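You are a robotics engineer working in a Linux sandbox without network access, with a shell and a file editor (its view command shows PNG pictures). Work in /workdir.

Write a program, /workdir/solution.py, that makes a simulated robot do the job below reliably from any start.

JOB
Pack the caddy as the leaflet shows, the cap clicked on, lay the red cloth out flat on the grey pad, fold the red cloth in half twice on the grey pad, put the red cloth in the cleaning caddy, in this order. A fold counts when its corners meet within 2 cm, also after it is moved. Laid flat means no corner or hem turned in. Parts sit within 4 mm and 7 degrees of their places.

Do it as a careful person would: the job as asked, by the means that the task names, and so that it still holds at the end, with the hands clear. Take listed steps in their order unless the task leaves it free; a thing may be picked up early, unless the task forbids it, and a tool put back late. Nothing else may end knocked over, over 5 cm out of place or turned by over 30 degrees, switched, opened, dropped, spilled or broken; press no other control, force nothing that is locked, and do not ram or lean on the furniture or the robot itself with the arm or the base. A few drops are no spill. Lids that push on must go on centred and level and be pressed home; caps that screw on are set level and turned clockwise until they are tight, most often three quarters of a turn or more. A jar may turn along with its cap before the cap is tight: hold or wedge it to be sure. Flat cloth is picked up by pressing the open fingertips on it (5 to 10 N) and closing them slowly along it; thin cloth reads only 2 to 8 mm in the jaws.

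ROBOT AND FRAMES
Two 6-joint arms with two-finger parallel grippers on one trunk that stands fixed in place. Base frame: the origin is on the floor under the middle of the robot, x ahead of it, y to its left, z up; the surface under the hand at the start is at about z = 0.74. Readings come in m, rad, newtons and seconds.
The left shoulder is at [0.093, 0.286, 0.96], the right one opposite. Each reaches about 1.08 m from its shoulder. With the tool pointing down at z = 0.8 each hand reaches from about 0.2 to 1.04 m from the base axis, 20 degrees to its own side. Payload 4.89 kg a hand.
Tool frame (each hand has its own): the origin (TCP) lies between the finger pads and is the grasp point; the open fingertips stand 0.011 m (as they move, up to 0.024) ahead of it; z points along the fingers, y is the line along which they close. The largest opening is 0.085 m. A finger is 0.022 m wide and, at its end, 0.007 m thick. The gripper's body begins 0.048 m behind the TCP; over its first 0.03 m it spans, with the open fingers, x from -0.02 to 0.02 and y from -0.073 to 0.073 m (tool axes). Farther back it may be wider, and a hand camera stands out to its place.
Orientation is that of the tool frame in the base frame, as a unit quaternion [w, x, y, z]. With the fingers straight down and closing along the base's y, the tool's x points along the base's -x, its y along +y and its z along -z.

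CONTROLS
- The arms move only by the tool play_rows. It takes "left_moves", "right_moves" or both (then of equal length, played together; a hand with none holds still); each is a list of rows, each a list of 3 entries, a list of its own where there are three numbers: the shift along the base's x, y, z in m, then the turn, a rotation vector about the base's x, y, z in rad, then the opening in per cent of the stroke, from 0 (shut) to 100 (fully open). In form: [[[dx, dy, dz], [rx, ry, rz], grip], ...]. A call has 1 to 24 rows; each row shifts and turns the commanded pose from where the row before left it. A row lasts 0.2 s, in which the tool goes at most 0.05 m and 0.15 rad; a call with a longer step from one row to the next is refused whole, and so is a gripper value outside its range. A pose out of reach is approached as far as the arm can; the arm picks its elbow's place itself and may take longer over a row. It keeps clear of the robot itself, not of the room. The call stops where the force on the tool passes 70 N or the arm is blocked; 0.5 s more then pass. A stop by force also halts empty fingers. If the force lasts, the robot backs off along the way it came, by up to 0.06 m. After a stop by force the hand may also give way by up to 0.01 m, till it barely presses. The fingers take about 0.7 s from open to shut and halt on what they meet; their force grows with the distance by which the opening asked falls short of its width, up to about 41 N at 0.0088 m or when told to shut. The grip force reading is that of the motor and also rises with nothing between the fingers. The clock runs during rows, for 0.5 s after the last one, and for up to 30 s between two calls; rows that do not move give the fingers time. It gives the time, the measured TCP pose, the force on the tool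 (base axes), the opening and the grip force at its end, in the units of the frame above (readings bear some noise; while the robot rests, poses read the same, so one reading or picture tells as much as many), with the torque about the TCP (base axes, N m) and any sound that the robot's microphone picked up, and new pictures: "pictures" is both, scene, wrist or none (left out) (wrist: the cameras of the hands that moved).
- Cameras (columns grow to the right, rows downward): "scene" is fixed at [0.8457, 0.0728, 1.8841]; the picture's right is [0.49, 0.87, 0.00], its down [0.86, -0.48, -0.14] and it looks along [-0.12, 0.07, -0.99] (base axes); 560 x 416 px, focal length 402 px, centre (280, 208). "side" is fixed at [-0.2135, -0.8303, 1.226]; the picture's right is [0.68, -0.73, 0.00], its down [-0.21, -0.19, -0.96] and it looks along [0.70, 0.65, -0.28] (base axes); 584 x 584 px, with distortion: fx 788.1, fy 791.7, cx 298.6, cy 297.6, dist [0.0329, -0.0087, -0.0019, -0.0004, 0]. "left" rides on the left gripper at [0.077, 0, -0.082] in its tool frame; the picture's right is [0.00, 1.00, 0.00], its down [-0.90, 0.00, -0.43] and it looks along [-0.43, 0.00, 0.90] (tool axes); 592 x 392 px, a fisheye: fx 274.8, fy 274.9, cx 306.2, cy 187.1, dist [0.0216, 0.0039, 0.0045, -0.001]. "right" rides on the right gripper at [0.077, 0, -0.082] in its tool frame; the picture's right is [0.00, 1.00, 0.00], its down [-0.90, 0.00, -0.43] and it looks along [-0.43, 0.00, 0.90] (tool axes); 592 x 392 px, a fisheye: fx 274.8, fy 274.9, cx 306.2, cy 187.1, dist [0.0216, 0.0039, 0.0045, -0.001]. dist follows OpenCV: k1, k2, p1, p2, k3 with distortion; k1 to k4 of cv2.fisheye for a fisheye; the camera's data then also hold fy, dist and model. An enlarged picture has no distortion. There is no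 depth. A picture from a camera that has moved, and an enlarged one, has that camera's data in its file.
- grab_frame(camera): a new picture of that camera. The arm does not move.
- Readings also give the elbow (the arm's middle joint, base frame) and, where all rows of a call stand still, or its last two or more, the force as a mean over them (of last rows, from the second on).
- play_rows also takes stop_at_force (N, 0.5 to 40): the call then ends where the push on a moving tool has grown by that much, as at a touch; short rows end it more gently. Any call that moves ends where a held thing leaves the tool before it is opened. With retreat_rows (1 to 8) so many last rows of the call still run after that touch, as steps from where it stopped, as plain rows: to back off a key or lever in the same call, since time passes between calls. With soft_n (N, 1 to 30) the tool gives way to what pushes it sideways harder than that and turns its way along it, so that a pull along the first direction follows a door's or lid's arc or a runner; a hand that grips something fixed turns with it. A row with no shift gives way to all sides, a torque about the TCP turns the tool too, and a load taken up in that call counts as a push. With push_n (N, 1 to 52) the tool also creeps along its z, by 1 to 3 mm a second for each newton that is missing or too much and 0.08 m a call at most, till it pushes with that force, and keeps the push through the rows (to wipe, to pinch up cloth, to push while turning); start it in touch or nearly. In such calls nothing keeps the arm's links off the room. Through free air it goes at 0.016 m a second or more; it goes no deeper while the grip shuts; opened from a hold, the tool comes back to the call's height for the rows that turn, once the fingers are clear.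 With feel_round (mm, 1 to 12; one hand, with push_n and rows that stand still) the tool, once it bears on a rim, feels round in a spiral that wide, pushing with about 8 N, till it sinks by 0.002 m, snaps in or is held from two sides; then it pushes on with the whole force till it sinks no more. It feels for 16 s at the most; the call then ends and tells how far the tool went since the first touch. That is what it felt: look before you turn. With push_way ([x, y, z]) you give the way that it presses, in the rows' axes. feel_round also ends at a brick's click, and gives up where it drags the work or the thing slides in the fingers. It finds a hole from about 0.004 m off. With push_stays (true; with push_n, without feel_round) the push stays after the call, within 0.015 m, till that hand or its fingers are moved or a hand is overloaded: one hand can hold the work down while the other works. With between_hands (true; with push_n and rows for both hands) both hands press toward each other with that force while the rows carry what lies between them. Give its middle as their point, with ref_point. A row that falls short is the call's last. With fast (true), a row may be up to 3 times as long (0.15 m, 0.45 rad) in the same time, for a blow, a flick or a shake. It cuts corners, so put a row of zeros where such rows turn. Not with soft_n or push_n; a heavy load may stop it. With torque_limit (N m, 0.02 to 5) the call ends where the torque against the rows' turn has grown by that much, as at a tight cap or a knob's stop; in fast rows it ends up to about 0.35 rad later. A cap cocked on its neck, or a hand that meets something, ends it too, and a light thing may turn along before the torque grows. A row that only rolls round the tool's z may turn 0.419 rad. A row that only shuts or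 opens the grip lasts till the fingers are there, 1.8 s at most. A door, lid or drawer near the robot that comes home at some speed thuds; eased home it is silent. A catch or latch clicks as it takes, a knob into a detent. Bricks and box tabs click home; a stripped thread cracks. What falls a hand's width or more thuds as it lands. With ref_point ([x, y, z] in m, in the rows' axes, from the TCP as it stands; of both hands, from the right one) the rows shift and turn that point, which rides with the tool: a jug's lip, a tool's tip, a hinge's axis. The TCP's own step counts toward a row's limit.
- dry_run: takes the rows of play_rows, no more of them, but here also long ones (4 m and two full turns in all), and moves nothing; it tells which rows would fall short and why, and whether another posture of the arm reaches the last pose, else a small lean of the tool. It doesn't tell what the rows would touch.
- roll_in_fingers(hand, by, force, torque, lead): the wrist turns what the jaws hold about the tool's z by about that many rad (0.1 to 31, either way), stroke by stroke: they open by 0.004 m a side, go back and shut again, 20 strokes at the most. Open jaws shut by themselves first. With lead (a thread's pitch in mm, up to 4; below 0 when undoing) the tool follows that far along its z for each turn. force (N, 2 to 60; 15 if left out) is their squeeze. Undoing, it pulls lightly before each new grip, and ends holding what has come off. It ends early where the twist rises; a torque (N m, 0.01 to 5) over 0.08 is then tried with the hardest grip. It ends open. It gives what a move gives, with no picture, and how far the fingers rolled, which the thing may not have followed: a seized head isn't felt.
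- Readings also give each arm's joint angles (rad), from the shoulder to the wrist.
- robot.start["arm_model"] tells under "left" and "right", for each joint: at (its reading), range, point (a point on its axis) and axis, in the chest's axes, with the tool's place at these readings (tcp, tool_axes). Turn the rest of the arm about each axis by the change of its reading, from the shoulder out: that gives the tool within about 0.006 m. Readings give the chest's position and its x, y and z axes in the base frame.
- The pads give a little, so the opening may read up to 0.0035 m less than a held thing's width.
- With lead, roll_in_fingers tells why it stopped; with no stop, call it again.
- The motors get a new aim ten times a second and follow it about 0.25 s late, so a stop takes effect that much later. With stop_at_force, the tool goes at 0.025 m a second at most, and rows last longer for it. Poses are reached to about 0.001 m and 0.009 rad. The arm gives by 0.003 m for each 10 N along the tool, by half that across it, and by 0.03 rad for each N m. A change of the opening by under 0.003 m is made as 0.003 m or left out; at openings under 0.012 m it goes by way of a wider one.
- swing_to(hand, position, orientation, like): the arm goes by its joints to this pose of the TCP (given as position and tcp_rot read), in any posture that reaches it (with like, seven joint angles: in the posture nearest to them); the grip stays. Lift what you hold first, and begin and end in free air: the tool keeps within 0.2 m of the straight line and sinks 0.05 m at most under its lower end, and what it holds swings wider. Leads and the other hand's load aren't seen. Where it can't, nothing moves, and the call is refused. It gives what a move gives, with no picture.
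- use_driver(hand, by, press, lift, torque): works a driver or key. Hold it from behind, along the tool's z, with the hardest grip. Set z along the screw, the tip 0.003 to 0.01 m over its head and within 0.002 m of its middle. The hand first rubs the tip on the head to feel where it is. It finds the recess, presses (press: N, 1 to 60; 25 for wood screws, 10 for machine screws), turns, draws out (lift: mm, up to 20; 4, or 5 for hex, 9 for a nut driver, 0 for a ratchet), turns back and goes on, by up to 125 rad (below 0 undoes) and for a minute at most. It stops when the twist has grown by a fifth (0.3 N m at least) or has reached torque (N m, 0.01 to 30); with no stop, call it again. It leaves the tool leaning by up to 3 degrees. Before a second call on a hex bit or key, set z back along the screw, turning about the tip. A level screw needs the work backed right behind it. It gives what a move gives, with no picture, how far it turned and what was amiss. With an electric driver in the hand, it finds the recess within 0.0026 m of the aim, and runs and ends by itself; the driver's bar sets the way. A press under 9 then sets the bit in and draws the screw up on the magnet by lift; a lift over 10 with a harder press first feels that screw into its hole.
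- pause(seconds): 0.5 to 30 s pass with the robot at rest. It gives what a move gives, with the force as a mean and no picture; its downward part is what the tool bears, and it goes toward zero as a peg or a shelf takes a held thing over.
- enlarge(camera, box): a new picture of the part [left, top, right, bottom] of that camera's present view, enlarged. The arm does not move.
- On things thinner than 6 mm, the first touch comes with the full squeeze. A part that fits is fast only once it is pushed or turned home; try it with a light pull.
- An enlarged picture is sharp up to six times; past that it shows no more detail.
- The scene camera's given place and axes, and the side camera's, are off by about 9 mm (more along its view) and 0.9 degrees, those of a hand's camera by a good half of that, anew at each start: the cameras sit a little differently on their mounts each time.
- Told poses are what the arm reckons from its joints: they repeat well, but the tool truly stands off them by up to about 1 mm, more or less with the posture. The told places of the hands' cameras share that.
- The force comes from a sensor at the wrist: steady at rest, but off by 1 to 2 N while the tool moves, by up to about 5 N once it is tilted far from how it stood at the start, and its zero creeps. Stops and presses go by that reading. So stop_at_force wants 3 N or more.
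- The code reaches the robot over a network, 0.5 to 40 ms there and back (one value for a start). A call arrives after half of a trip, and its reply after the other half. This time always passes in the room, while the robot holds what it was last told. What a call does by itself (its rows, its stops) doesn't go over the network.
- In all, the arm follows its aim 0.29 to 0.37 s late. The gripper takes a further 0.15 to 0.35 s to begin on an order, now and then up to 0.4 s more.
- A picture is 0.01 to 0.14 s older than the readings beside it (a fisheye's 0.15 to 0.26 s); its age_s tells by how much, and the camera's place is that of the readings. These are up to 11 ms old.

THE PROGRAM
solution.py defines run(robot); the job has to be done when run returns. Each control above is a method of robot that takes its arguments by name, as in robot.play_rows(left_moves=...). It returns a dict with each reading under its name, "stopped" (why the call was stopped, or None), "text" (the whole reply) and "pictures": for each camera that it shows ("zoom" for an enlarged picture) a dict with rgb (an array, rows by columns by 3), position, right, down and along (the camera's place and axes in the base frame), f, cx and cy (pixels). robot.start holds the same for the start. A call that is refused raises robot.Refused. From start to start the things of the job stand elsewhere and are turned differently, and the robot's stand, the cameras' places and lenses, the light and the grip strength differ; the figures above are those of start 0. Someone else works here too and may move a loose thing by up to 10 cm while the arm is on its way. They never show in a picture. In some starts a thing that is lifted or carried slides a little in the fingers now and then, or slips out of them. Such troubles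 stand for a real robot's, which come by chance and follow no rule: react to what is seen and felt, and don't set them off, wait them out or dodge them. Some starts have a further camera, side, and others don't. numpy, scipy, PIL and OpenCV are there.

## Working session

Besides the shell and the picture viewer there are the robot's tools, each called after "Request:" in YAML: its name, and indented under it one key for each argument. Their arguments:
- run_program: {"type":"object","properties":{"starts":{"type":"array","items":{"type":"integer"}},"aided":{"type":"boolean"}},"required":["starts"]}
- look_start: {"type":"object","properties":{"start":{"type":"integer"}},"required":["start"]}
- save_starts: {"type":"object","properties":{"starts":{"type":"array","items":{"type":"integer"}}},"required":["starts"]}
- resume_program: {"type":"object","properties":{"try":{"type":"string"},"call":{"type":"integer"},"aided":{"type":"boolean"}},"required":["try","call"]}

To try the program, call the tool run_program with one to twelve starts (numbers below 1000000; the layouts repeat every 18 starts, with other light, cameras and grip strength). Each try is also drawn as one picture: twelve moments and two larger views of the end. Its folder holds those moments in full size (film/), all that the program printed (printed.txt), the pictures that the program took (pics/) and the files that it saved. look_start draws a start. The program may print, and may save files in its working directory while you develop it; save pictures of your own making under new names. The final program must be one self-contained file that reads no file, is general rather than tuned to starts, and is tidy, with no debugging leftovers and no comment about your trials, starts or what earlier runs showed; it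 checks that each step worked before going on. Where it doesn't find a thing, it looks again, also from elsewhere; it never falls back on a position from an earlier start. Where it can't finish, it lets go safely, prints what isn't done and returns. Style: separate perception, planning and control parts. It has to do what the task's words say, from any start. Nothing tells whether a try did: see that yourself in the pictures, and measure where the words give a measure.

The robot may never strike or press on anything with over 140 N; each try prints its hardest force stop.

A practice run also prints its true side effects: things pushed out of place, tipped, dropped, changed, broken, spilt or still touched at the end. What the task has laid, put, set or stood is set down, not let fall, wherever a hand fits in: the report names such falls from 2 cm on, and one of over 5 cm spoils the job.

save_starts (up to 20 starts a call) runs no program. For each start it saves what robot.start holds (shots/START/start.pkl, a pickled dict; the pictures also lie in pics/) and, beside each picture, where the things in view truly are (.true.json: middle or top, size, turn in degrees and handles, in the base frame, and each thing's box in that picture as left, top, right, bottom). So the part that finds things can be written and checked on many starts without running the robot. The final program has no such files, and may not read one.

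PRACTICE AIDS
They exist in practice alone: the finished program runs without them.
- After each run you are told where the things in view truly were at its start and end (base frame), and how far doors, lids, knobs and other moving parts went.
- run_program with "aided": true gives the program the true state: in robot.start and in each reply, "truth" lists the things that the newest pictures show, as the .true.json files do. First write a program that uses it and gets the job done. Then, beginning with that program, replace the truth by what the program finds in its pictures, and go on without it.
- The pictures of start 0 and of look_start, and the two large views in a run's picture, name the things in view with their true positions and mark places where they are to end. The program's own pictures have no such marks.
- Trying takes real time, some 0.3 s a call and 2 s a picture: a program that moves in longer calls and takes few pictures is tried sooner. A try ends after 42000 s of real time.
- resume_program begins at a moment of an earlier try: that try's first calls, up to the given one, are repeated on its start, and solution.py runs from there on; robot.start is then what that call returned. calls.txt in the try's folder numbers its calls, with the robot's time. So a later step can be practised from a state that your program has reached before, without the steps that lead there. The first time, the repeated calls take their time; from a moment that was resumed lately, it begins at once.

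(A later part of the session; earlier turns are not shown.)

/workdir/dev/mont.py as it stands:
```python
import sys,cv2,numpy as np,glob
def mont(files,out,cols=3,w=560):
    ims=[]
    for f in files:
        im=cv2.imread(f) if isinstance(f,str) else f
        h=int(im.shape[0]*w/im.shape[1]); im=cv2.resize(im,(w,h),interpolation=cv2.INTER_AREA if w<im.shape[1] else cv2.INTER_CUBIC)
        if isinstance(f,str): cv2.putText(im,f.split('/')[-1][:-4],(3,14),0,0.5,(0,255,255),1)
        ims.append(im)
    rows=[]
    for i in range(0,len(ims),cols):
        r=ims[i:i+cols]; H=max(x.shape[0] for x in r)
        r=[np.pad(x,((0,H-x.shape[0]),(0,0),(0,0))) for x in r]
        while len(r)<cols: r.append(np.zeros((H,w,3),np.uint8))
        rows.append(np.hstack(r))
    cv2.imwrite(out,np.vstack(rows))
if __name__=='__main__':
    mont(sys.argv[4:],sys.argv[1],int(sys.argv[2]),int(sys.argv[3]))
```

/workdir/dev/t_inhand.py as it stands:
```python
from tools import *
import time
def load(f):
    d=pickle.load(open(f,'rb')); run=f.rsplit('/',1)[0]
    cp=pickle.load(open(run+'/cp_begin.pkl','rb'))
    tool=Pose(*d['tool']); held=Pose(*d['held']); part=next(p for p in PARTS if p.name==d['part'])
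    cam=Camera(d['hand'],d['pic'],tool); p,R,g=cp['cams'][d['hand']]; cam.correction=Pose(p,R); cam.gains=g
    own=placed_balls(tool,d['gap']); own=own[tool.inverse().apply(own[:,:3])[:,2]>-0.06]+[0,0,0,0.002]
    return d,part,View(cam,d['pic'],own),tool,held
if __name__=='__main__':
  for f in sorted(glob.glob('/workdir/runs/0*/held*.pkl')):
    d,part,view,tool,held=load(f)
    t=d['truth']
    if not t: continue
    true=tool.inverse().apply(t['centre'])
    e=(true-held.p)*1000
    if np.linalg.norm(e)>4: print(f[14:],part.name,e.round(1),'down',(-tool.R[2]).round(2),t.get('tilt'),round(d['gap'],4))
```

View /workdir/v/a.png

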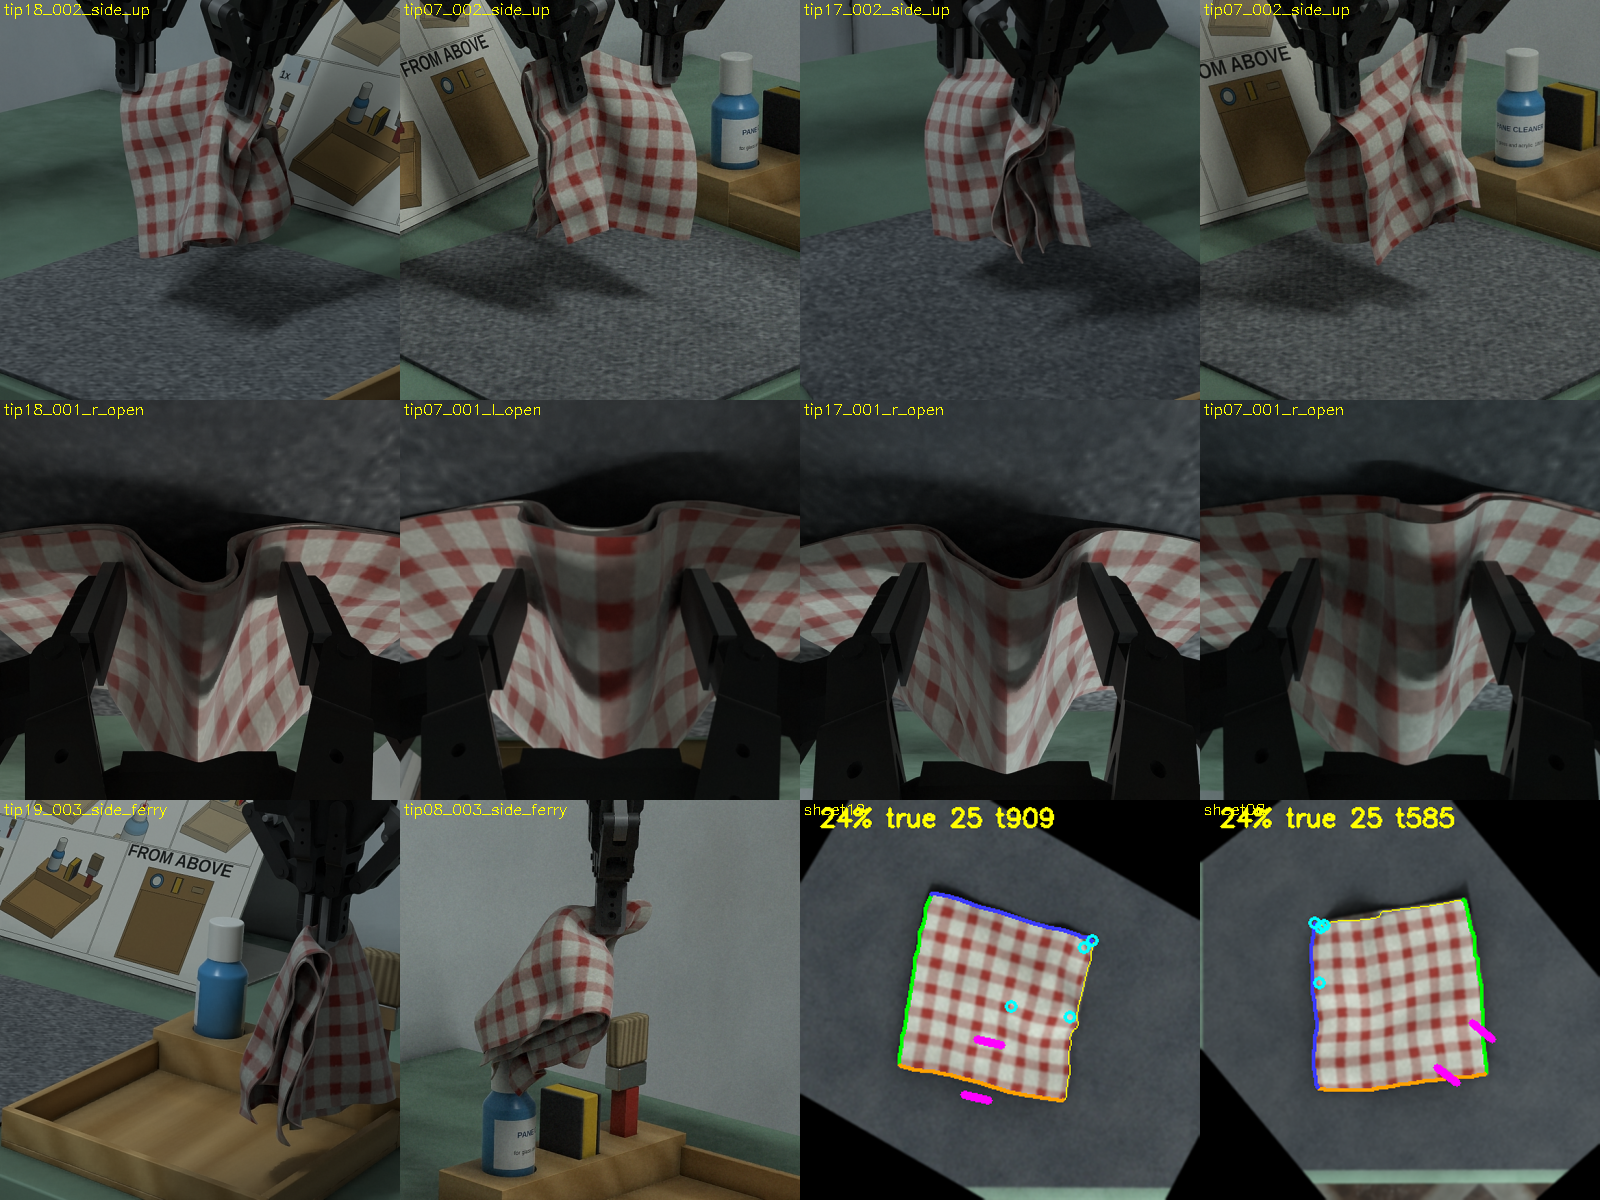

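```bash
cd /workdir; for n in 0 1 2 4 7 11 14 15 16; do echo "== $n"; grep -E "^SHEET|PLAN|CHECKPOINT flat|TROUBLE" runs/030_start$n/log.txt | awk '/CHECKPOINT flat/{print; exit} {print}' | sed -E 's/\[\[.*\]\] hems/hems/; s/  PLAN cost [0-9.]+ way \[0\. 0\. 0\.\].*/   -> haul/; s/  PLAN cost [0-9.]+ way \[[^]]*\] (FLIP)?.*/   -> spread \1/' | tr -d "'" | awk '/^SHEET/{printf "\n%s",$0; next}{printf "%s",$0}' | cut -c1-150; echo; done
```

```text
== 0

SHEET 1  area 0.204 true 0.21 hems [131/92] t328 real 932   -> haul
SHEET 2  area 0.267 true 0.28 hems [133/122, 213/81, 98/30] t366 real 1319   -> haul
SHEET 3  area 0.388 true 0.39 hems [239/174, 152/86] t401 real 1555   -> spread FLIP
SHEET 5  area 0.605 true 0.61 hems [241/239, 282/222, 231/222, 79/73] t453 real 1958   -> spread FLIP
SHEET 7  area 0.501 true 0.56 hems [217/202, 235/200, 183/167, 104/84] t508 real 2378
SHEET 8  area 0.792 true 0.79 hems [287/279, 241/237, 227/218, 224/208] t535 real 2506   -> spread 
SHEET 10  area 0.665 true 0.73 hems [294/274, 210/188, 183/171, 304/160] t592 real 2843
SHEET 11  area 0.935 true 0.93 hems [285/276, 282/275, 267/264, 308/172] t620 real 2945   -> spread 
SHEET 13  area 0.724 true 0.77 hems [295/275, 278/274, 208/188, 201/187] t676 real 3203
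SHEET 14  area 1.006 true 0.99 hems [286/280, 284/275, 279/273, 274/273] t705 real 3279   -> spread 
SHEET 16  area 0.720 true 0.77 hems [291/274, 300/274, 202/189, 208/187] t764 real 3541
SHEET 17  area 1.011 true 0.99 hems [295/283, 287/277, 295/273, 300/273] t794 real 3629CHECKPOINT flat t 793.8 pics 89 real 3629

== 1

SHEET 1  area 0.245 true 0.25 hems [234/159, 132/69, 66/37] t328 real 948   -> spread 
SHEET 3  area 0.782 true 0.78 hems [299/245, 205/181, 158/134, 167/121, 86/32] t382 real 1392   -> spread 
SHEET 5  area 0.635 true 0.68 hems [299/284, 289/268, 191/178, 185/167] t431 real 1782
SHEET 6  area 0.998 true 1.0 hems [299/287, 298/285, 295/275, 290/271] t462 real 1929CHECKPOINT flat t 461.8 pics 69 real 1929

== 2

SHEET 1  area 0.216 true 0.23 hems [141/73] t305 real 851   -> haul
SHEET 2  area 0.287 true 0.3 hems [146/63] t346 real 1188   -> haul
SHEET 3  area 0.271 true 0.28 hems [61/31, 61/31] t387 real 1577   -> haul
SHEET 4  area 0.326 true 0.33 hems [91/68, 105/39] t428 real 1872   -> haul
SHEET 5  area 0.289 true 0.3 hems [84/49, 60/41] t472 real 2155   -> haul
SHEET 6  area 0.169 true 0.18 hems [61/43] t513 real 2545   -> haul
SHEET 7  area 0.286 true 0.3 hems [70/46, 69/46] t560 real 2900   -> haul
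SHEET 8  area 0.354 true 0.38 hems [140/126, 79/72, 78/53] t603 real 3138   -> haul
SHEET 9  area 0.335 true 0.35 hems [167/107, 106/38] t646 real 3352   -> spread FLIP
SHEET 11  area 0.392 true 0.41 hems [237/199, 189/152, 63/31] t712 real 3735   -> spread FLIP
SHEET 13  area 0.663 true 0.67 hems [217/180, 154/143, 130/96, 116/72, 73/35] t767 real 4109   -> spread 
SHEET 15  area 0.757 true 0.76 hems [254/227, 274/216, 191/179, 222/61] t828 real 4489   -> spread 
SHEET 17  area 0.708 true 0.75 hems [294/274, 292/269, 217/197, 209/192] t884 real 4818
SHEET 18  area 0.998 true 0.99 hems [301/288, 296/277, 277/276, 281/274] t913 real 4945   -> spread 
SHEET 20  area 0.683 true 0.74 hems [293/288, 279/274, 197/193, 199/188] t966 real 5265
SHEET 21  area 0.999 true 0.98 hems [297/281, 295/274, 285/274, 299/268] t994 real 5381CHECKPOINT flat t 994.0 pics 101 real 5381

== 4

SHEET 1  area 0.156 true 0.16 hems [] t311 real 856   -> haul
SHEET 2  area 0.210 true 0.21 hems [] t349 real 1252   -> haul
SHEET 3  area 0.278 true 0.29 hems [236/168, 142/45] t390 real 1634   -> spread FLIP
SHEET 5  area 0.444 true 0.44 hems [181/153, 189/136, 116/68] t450 real 2254   -> spread 
SHEET 7  area 0.770 true 0.77 hems [247/218, 203/169, 230/159, 194/120] t510 real 2705   -> spread 
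SHEET 9  area 0.604 true 0.66 hems [259/229, 140/122, 140/101, 111/89] t563 real 2972
SHEET 10  area 0.884 true 0.87 hems [298/274, 246/197, 212/197, 138/123] t591 real 3069   -> spread 
SHEET 12  area 0.703 true 0.75 hems [290/271, 246/232, 215/210, 144/118] t645 real 3288
SHEET 13  area 0.975 true 0.97 hems [298/285, 293/272, 246/240, 220/208] t678 real 3378   -> spread 
SHEET 15  area 0.705 true 0.75 hems [295/281, 220/210, 217/199, 158/148] t734 real 3610
SHEET 16  area 0.994 true 0.98 hems [299/285, 299/278, 245/234, 224/211] t764 real 3722   -> spread 
SHEET 18  area 0.712 true 0.76 hems [292/273, 247/235, 218/212, 146/120] t816 real 4023
SHEET 19  area 0.981 true 0.98 hems [303/289, 294/274, 245/230, 221/208] t846 real 4137   -> spread FLIP
SHEET 21  area 0.686 true 0.73 hems [295/274, 290/269, 196/190, 206/184] t902 real 4500
SHEET 22  area 1.016 true 0.99 hems [301/288, 297/277, 294/277, 293/274] t935 real 4617CHECKPOINT flat t 935.2 pics 99 real 4617

== 7

SHEET 1  area 0.228 true 0.23 hems [218/141, 69/43, 60/29] t304 real 861   -> spread 
SHEET 3  area 0.871 true 0.94 hems [294/280, 282/279, 246/228, 281/212] t358 real 1315   -> spread FLIP
SHEET 5  area 0.564 true 0.7 hems [284/261, 192/172, 142/117, 301/93] t409 real 1703
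SHEET 6  area 0.990 true 0.99 hems [299/284, 286/268, 280/261, 298/233] t441 real 1866   -> spread 
SHEET 8  area 0.663 true 0.82 hems [294/274, 215/198, 175/151, 297/150] t496 real 2202
SHEET 9  area 1.000 true 0.99 hems [295/275, 295/275, 281/263, 298/229] t525 real 2335   -> spread FLIP
SHEET 11  area 0.641 true 0.78 hems [299/287, 209/188, 166/154, 300/132] t576 real 2631
SHEET 12  area 1.001 true 1.0 hems [299/288, 282/276, 294/273, 299/242] t606 real 2747   -> spread 
SHEET 14  area 0.668 true 0.81 hems [300/288, 220/212, 296/160, 175/140] t660 real 2985
SHEET 15  area 1.003 true 0.98 hems [302/288, 301/287, 278/250, 298/229] t691 real 3089   -> spread 
SHEET 17  area 0.639 true 0.79 hems [301/288, 223/221, 153/121] t743 real 3361
SHEET 18  area 1.000 true 0.99 hems [303/290, 301/286, 279/243, 297/231] t774 real 3466   -> haul
SHEET 19  area 0.364 true 0.37 hems [286/190, 124/73] t813 real 3646   -> spread FLIP
SHEET 21  area 0.693 true 0.7 hems [178/167, 160/152, 176/150, 170/148] t864 real 3956   -> spread 
SHEET 23  area 0.625 true 0.65 hems [218/200, 220/148, 81/41, 62/25] t927 real 4304   -> spread FLIP
SHEET 25  area 0.597 true 0.6 hems [183/176, 151/140, 165/117, 88/43] t983 real 4654   -> spread FLIP
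SHEET 27  area 0.484 true 0.51 hems [274/244, 160/110] t1025 real 4910   -> haul
SHEET 28  area 0.421 true 0.43 hems [116/95, 88/70, 86/60] t1064 real 5145   -> haul
SHEET 29  area 0.315 true 0.33 hems [120/37, 58/35] t1101 real 5391   -> haul
SHEET 30  area 0.328 true 0.34 hems [98/52, 64/51, 67/41] t1142 real 5652   -> haul

== 11
TROUBLE stopped in row 9 (left hand): the held thing left the tool; the commanded pose is now the measured oneTROUBLE stopped in row 19 (right hand): 
SHEET 1  area 0.230 true 0.24 hems [186/137, 141/56, 62/29] t372 real 1064   -> spread 
SHEET 3  area 0.655 true 0.7 hems [276/224, 155/140, 149/138, 145/93] t426 real 1492   -> spread 
SHEET 5  area 0.679 true 0.75 hems [291/277, 290/269, 210/199, 192/178] t483 real 1885
SHEET 6  area 1.003 true 1.0 hems [300/290, 295/282, 296/274, 291/271] t514 real 2027CHECKPOINT flat t 514.3 pics 80 real 2027

== 14

SHEET 1  area 0.196 true 0.21 hems [126/69] t302 real 871   -> haul
SHEET 2  area 0.410 true 0.42 hems [160/106, 107/84, 78/56] t340 real 1204   -> spread FLIP
SHEET 4  area 0.561 true 0.56 hems [296/239, 195/191] t384 real 1531   -> spread FLIP
SHEET 6  area 0.653 true 0.71 hems [281/272, 295/265, 185/167, 186/166] t444 real 1926
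SHEET 7  area 1.012 true 0.98 hems [300/286, 285/278, 296/277, 280/276] t472 real 2040   -> spread 
SHEET 9  area 0.701 true 0.76 hems [293/289, 282/278, 200/198, 197/189] t525 real 2381
SHEET 10  area 1.006 true 0.98 hems [283/280, 294/280, 284/277, 295/276] t556 real 2513   -> spread 
SHEET 12  area 0.687 true 0.74 hems [287/279, 294/273, 199/196, 191/177] t606 real 2802
SHEET 13  area 1.008 true 0.98 hems [297/281, 283/278, 284/277, 296/276] t635 real 2893   -> spread 
SHEET 15  area 0.721 true 0.77 hems [293/277, 296/276, 210/194, 213/193] t689 real 3153
SHEET 16  area 1.009 true 0.99 hems [294/283, 295/281, 298/279, 295/275] t717 real 3227CHECKPOINT flat t 717.2 pics 89 real 3227

== 15

SHEET 1  area 0.209 true 0.22 hems [161/64, 104/51] t302 real 841   -> haul
SHEET 2  area 0.250 true 0.25 hems [76/54, 64/45] t348 real 1206   -> haul
SHEET 3  area 0.409 true 0.41 hems [94/79, 59/45] t392 real 1584   -> haul
SHEET 4  area 0.303 true 0.31 hems [60/38] t450 real 2043   -> haul
SHEET 5  area 0.289 true 0.29 hems [106/28] t484 real 2348   -> haul
SHEET 6  area 0.343 true 0.36 hems [106/92, 135/73, 62/50] t538 real 2689   -> haul
SHEET 7  area 0.348 true 0.36 hems [106/80, 64/55, 78/54, 118/41] t577 real 2945   -> haul
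SHEET 8  area 0.289 true 0.3 hems [104/80] t618 real 3155   -> haul
SHEET 9  area 0.457 true 0.46 hems [291/134, 97/53, 95/31] t662 real 3331   -> spread 
SHEET 11  area 0.650 true 0.65 hems [285/264, 228/182, 178/147, 177/80] t719 real 3697   -> spread FLIP
SHEET 13  area 0.653 true 0.72 hems [293/278, 291/268, 198/172, 195/150] t776 real 4036
SHEET 14  area 0.996 true 0.98 hems [294/279, 293/277, 295/275, 297/263] t808 real 4168CHECKPOINT flat t 807.8 pics 93 real 4168

== 16

SHEET 1  area 0.229 true 0.24 hems [181/116, 143/77] t321 real 908   -> spread 
SHEET 3  area 0.523 true 0.54 hems [296/285, 117/102, 103/53] t376 real 1382   -> spread 
SHEET 5  area 0.715 true 0.77 hems [293/275, 289/273, 214/196, 211/193] t430 real 1755
SHEET 6  area 1.004 true 0.99 hems [298/284, 295/279, 295/279, 295/275] t460 real 1902CHECKPOINT flat t 460.4 pics 66 real 1902
```

```bash
cd /workdir; python3 dev/mont.py v/a.png 6 270 runs/030_start2/sheet0[1-9].png runs/030_start15/sheet0[1-9].png runs/030_start4/sheet0[1-3].png runs/030_start0/sheet0[1-3].png
```

```text
(no output)
```

View /workdir/v/a.png

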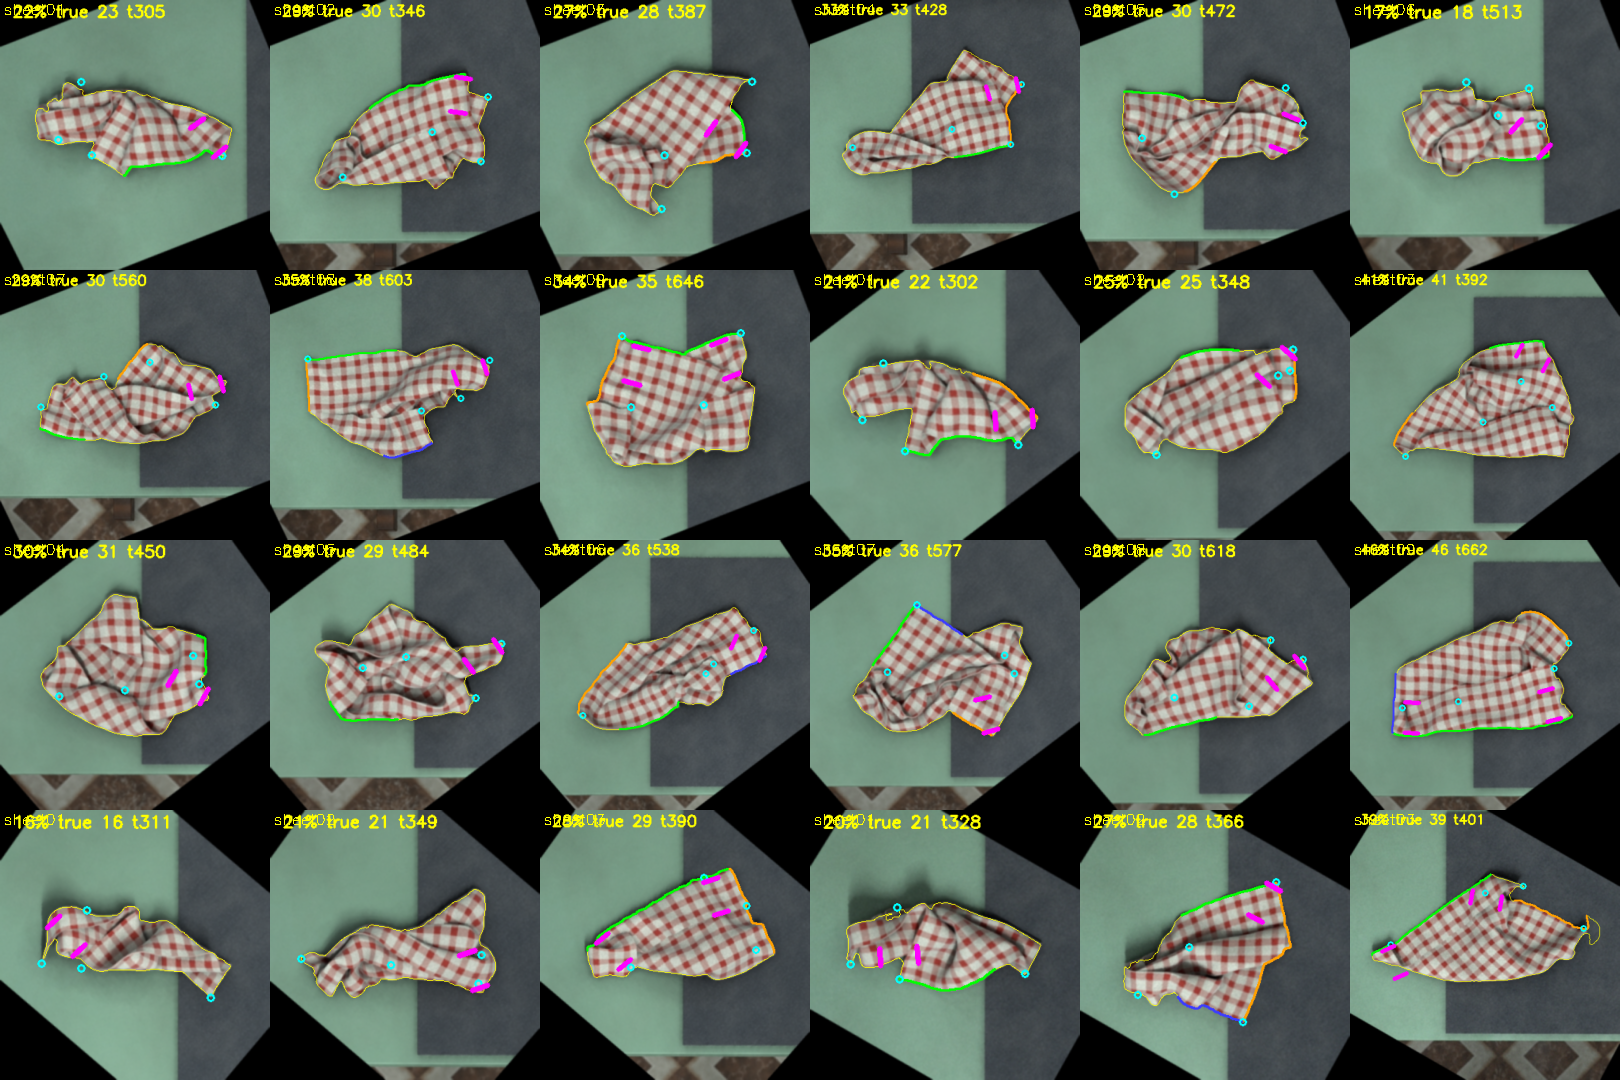

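```bash
cd /workdir; ls runs/030_start6/pics | sed -n 1,400p | grep -E "^2[3-6]" ; cat runs/030_start6/pics/246_*.json | head -c 1500; echo; grep -n -A40 "CHECKPOINT eraser" runs/030_start6/log.txt | cut -c1-250 | head -90; cat dev/t_inhand2.py
```

```text
230_scene.json
230_scene.png
231_zoom.json
231_zoom.png
232_zoom.json
232_zoom.png
235_zoom.json
235_zoom.png
238_zoom.json
238_zoom.png
246_zoom.json
246_zoom.png
257_zoom.json
257_zoom.png
269_zoom.json
269_zoom.png
{"position": [0.7939, -0.468, 0.9128], "right": [0.0033, 1.0, -0.0021], "down": [0.2496, 0.0012, 0.9683], "along": [0.9683, -0.0037, -0.2496], "f": 293.9, "cx": 285.0, "cy": 289.2, "age_s": 0.208}
196:CHECKPOINT eraser t 323.1 pics 50 real 900
197-    t326.6 13  r [ 0.4499 -0.4996  1.0498] gap 85.1 gf 0 F [ 0.3 -0.4  0.9]  
198-  spot dusting brush scene 0.8 [0.7098 0.2262 0.7481]
199-overview caddy err [-1.5 -0.4 -0.5] yaw -0.2/-90.0 heap (array([0.8409, 0.2343, 0.7701]), array([0.0588, 0.1188, 0.03  ])) 
200-    dusting brush err [1.8 3.2 0.1] tilt 90.0/90
201-dusting brush right [0.7098 0.2262 0.7481] [ 0.9232 -0.4678  0.815 ] 4.6 0.038 -0.001
202-    t333.6 19  r [0.7099 0.1464 0.9098] gap 58.4 gf 0 F [0.2 1.1 1. ]  
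203-  check dusting brush 0.77 err [1.7 2.8 0.1] tilt 90.0/90
204-  joint 2 err [1.7 3.2 0.1] tilt 90.0/90
205-    t336.1 3  r [0.7104 0.1462 0.8197] gap 58.4 gf 0 F [0.4 1.7 1.5]  
206-  check dusting brush 0.74 err [1.7 3.2 0.1] tilt 90.0/90
207-  joint 3 err [1.6 3.2 0.1] tilt 90.0/90
208-    t338.1 1  r [0.7105 0.1528 0.811 ] gap 58.4 gf 0 F [-0.1  2.1  1.3]  
209-    t341.1 12 {'stop_at_force': 8.0} r [0.7093 0.1917 0.7656] gap 58.4 gf 0 F [-0.3  2.2  1.2]  
210-    t343.4 1  r [0.7092 0.1916 0.7657] gap 38.0 gf 33 F [-0.3  2.1  1.3]  
211-  held dusting brush err [1.2 3.2 0.1] tilt 89.8/90
212-    t344.8 4  r [0.709  0.1917 0.8105] gap 38.0 gf 33 F [-0.1  2.   0.4]  
213-    t350.4 24  r [ 0.9055 -0.4689  0.9189] gap 38.0 gf 33 F [-1.9  2.5  0.8]  
214-  caddy 1.0 err [ 0.3  2.2 -0.5] yaw -0.3/-90.0
215-    t352.4 1  r [ 0.9065 -0.4655  0.9135] gap 38.0 gf 34 F [-1.9  2.3  1.1]  
216-    t354.4 7 {'stop_at_force': 4.0} r [ 0.9073 -0.4658  0.888 ] gap 38.0 gf 33 F [-1.7  2.4  0.9]  
217-    t356.6 9 {'stop_at_force': 4.0} r [ 0.9077 -0.4651  0.8819] gap 38.0 gf 34 F [-1.9  2.   1.9] STOP stopped in row 8 (right hand): the force on the tool changed by as much as was asked; the commanded pose now lies on the row's lin 
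218-  lowered True 32.4
219-    t373.9 2 {'push_n': 9.0, 'feel_round': 3.0} r [ 0.9082 -0.466   0.8803] gap 38.0 gf 32 F [-1.7  3.1  7.8]  ['the right tool went since the first touch: [0.0008, -0.0008, -0.0014]']
220-    t375.2 7 {'stop_at_force': 12.0} r [ 0.908  -0.466   0.8802] gap 38.0 gf 32 F [-2.1  2.6  3.9] STOP stopped in row 4 (right hand): the force on the tool changed by as much as was asked; the commanded pose now lies on the row's lin 
221-    t376.8 24 {'stop_at_force': 8.0} r [ 0.9077 -0.4658  0.8802] gap 38.0 gf 32 F [-2.1  2.6  2.1] STOP stopped in row 5 (right hand): the force on the tool changed by as much as was asked; the commanded pose now lies on the row's lin 
222-  down 30.7
223-    t378.2 4  r [ 0.9076 -0.466   0.9099] gap 38.0 gf 32 F [-2.   2.3  0.8]  
224-    t379.1 1  r [ 0.9074 -0.4659  0.9185] gap 38.0 gf 32 F [-1.8  2.3  0.8]  
225-  caddy 1.0 err [ 0.   2.2 -0.4] yaw -0.3/-90.0
226-    t381.1 1  r [ 0.9073 -0.4647  0.9131] gap 38.0 gf 32 F [-2.5  2.6  0.5]  
227-    t383.1 7 {'stop_at_force': 4.0} r [ 0.9066 -0.4656  0.8889] gap 38.0 gf 32 F [-2.5  1.7  1.1]  
228-    t385.6 9 {'stop_at_force': 4.0} r [ 0.9066 -0.4658  0.8802] gap 38.0 gf 32 F [-1.5  2.6  1.1] STOP stopped in row 9 (right hand): the force on the tool changed by as much as was asked; the commanded pose now lies on the row's lin 
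229-  lowered True 30.6
230-    t402.8 2 {'push_n': 9.0, 'feel_round': 3.0} r [ 0.9044 -0.4665  0.8778] gap 37.5 gf 32 F [-3.   5.   8.4]  ['the right tool went since the first touch: [-0.0016, -0.0008, -0.0022]']
231-    t404.1 6 {'stop_at_force': 12.0} r [ 0.9052 -0.4678  0.8763] gap 37.5 gf 31 F [-2.3  3.1  1.1] STOP stopped in row 4 (right hand): the force on the tool changed by as much as was asked; the commanded pose now lies on the row's lin 
232-    t405.7 21 {'stop_at_force': 8.0} r [ 0.9047 -0.4673  0.8763] gap 37.5 gf 32 F [-2.2  2.2  1.5] STOP stopped in row 5 (right hand): the force on the tool changed by as much as was asked; the commanded pose now lies on the row's lin 
233-  down 26.7
234-    t406.9 1  r [ 0.9047 -0.4673  0.8764] gap 52.4 gf 0 F [-2.3  1.6  1.3]  
235-    t408.4 4  r [ 0.8513 -0.4706  0.9211] gap 52.4 gf 0 F [-1.5  2.8  1.5]  
236-    t410.2 6  r [ 0.872  -0.4595  0.941 ] gap 85.1 gf 0 F [-0.1 -0.1  0.6]  
from t_inhand import *
res={}
for f in sorted(glob.glob('/workdir/runs/0*/held*.pkl')):
    if 'start8' in f and int(f[-7:-4])>110: continue
    d,part,view,tool,held=load(f)
    t=d['truth']
    if not t or (len(sys.argv)>1 and sys.argv[1] not in part.name): continue
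    true=tool.inverse().apply(t['centre'])
    t0=time.time()
    est,score=locate_held(part,view,tool,held,[-tool.R[2]])
    e0=(held.p-true)*1000; e=(est.p-true)*1000
    res.setdefault(part.name,[]).append((np.linalg.norm(e0),np.linalg.norm(e),score))
    if np.linalg.norm(e)>2.5 or np.linalg.norm(e0)>7: print(f[14:],part.name,'prior',e0.round(1),'est',e.round(1),round(score,2),t.get('tilt'),'%.1fs'%(time.time()-t0))
for k,v in res.items(): print(k,len(v),np.median(v,0).round(2),np.percentile(v,90,axis=0).round(2))
```

```bash
cd /workdir; cat dev/t_inhand.py; python3 dev/mont.py v/a.png 4 400 runs/030_start6/pics/246_zoom.png runs/030_start6/pics/257_zoom.png runs/030_start12/pics/248_zoom.png runs/030_start12/pics/259_zoom.png runs/030_start17/pics/246_zoom.png runs/030_start17/pics/255_zoom.png runs/030_start14/pics/213_zoom.png runs/030_start11/pics/2[3-5]?_zoom.png; grep -hE "^(dusting brush|felt eraser|mister)" runs/030_start*/log.txt | awk '{print $1,$2,$3,$(NF-1),$NF}' | sort | uniq -c
```

```text
from tools import *
import time
def load(f):
    d=pickle.load(open(f,'rb')); run=f.rsplit('/',1)[0]
    cp=pickle.load(open(run+'/cp_begin.pkl','rb'))
    tool=Pose(*d['tool']); held=Pose(*d['held']); part=next(p for p in PARTS if p.name==d['part'])
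    cam=Camera(d['hand'],d['pic'],tool); p,R,g=cp['cams'][d['hand']]; cam.correction=Pose(p,R); cam.gains=g
    own=placed_balls(tool,d['gap']); own=own[tool.inverse().apply(own[:,:3])[:,2]>-0.06]+[0,0,0,0.002]
    return d,part,View(cam,d['pic'],own),tool,held
if __name__=='__main__':
  for f in sorted(glob.glob('/workdir/runs/0*/held*.pkl')):
    d,part,view,tool,held=load(f)
    t=d['truth']
    if not t: continue
    true=tool.inverse().apply(t['centre'])
    e=(true-held.p)*1000
    if np.linalg.norm(e)>4: print(f[14:],part.name,e.round(1),'down',(-tool.R[2]).round(2),t.get('tilt'),round(d['gap'],4))
     14 dusting brush right 0.038 -0.001
      1 felt eraser left 0.025 0.013
      4 felt eraser left 0.025 0.019
      7 felt eraser left 0.045 0.019
     12 felt eraser right 0.045 0.019
      1 mister bottle left 0.042 -0.001
      9 mister bottle left 0.042 0.019
      1 mister bottle right 0.042 0.013
      6 mister bottle right 0.042 0.019
      1 mister cap left 0.029 -0.001
      1 mister cap left 0.029 0.003
      7 mister cap left 0.029 0.008
      1 mister cap left 0.029 0.013
      2 mister cap right 0.029 0.008
      3 mister cap right 0.029 0.013
```

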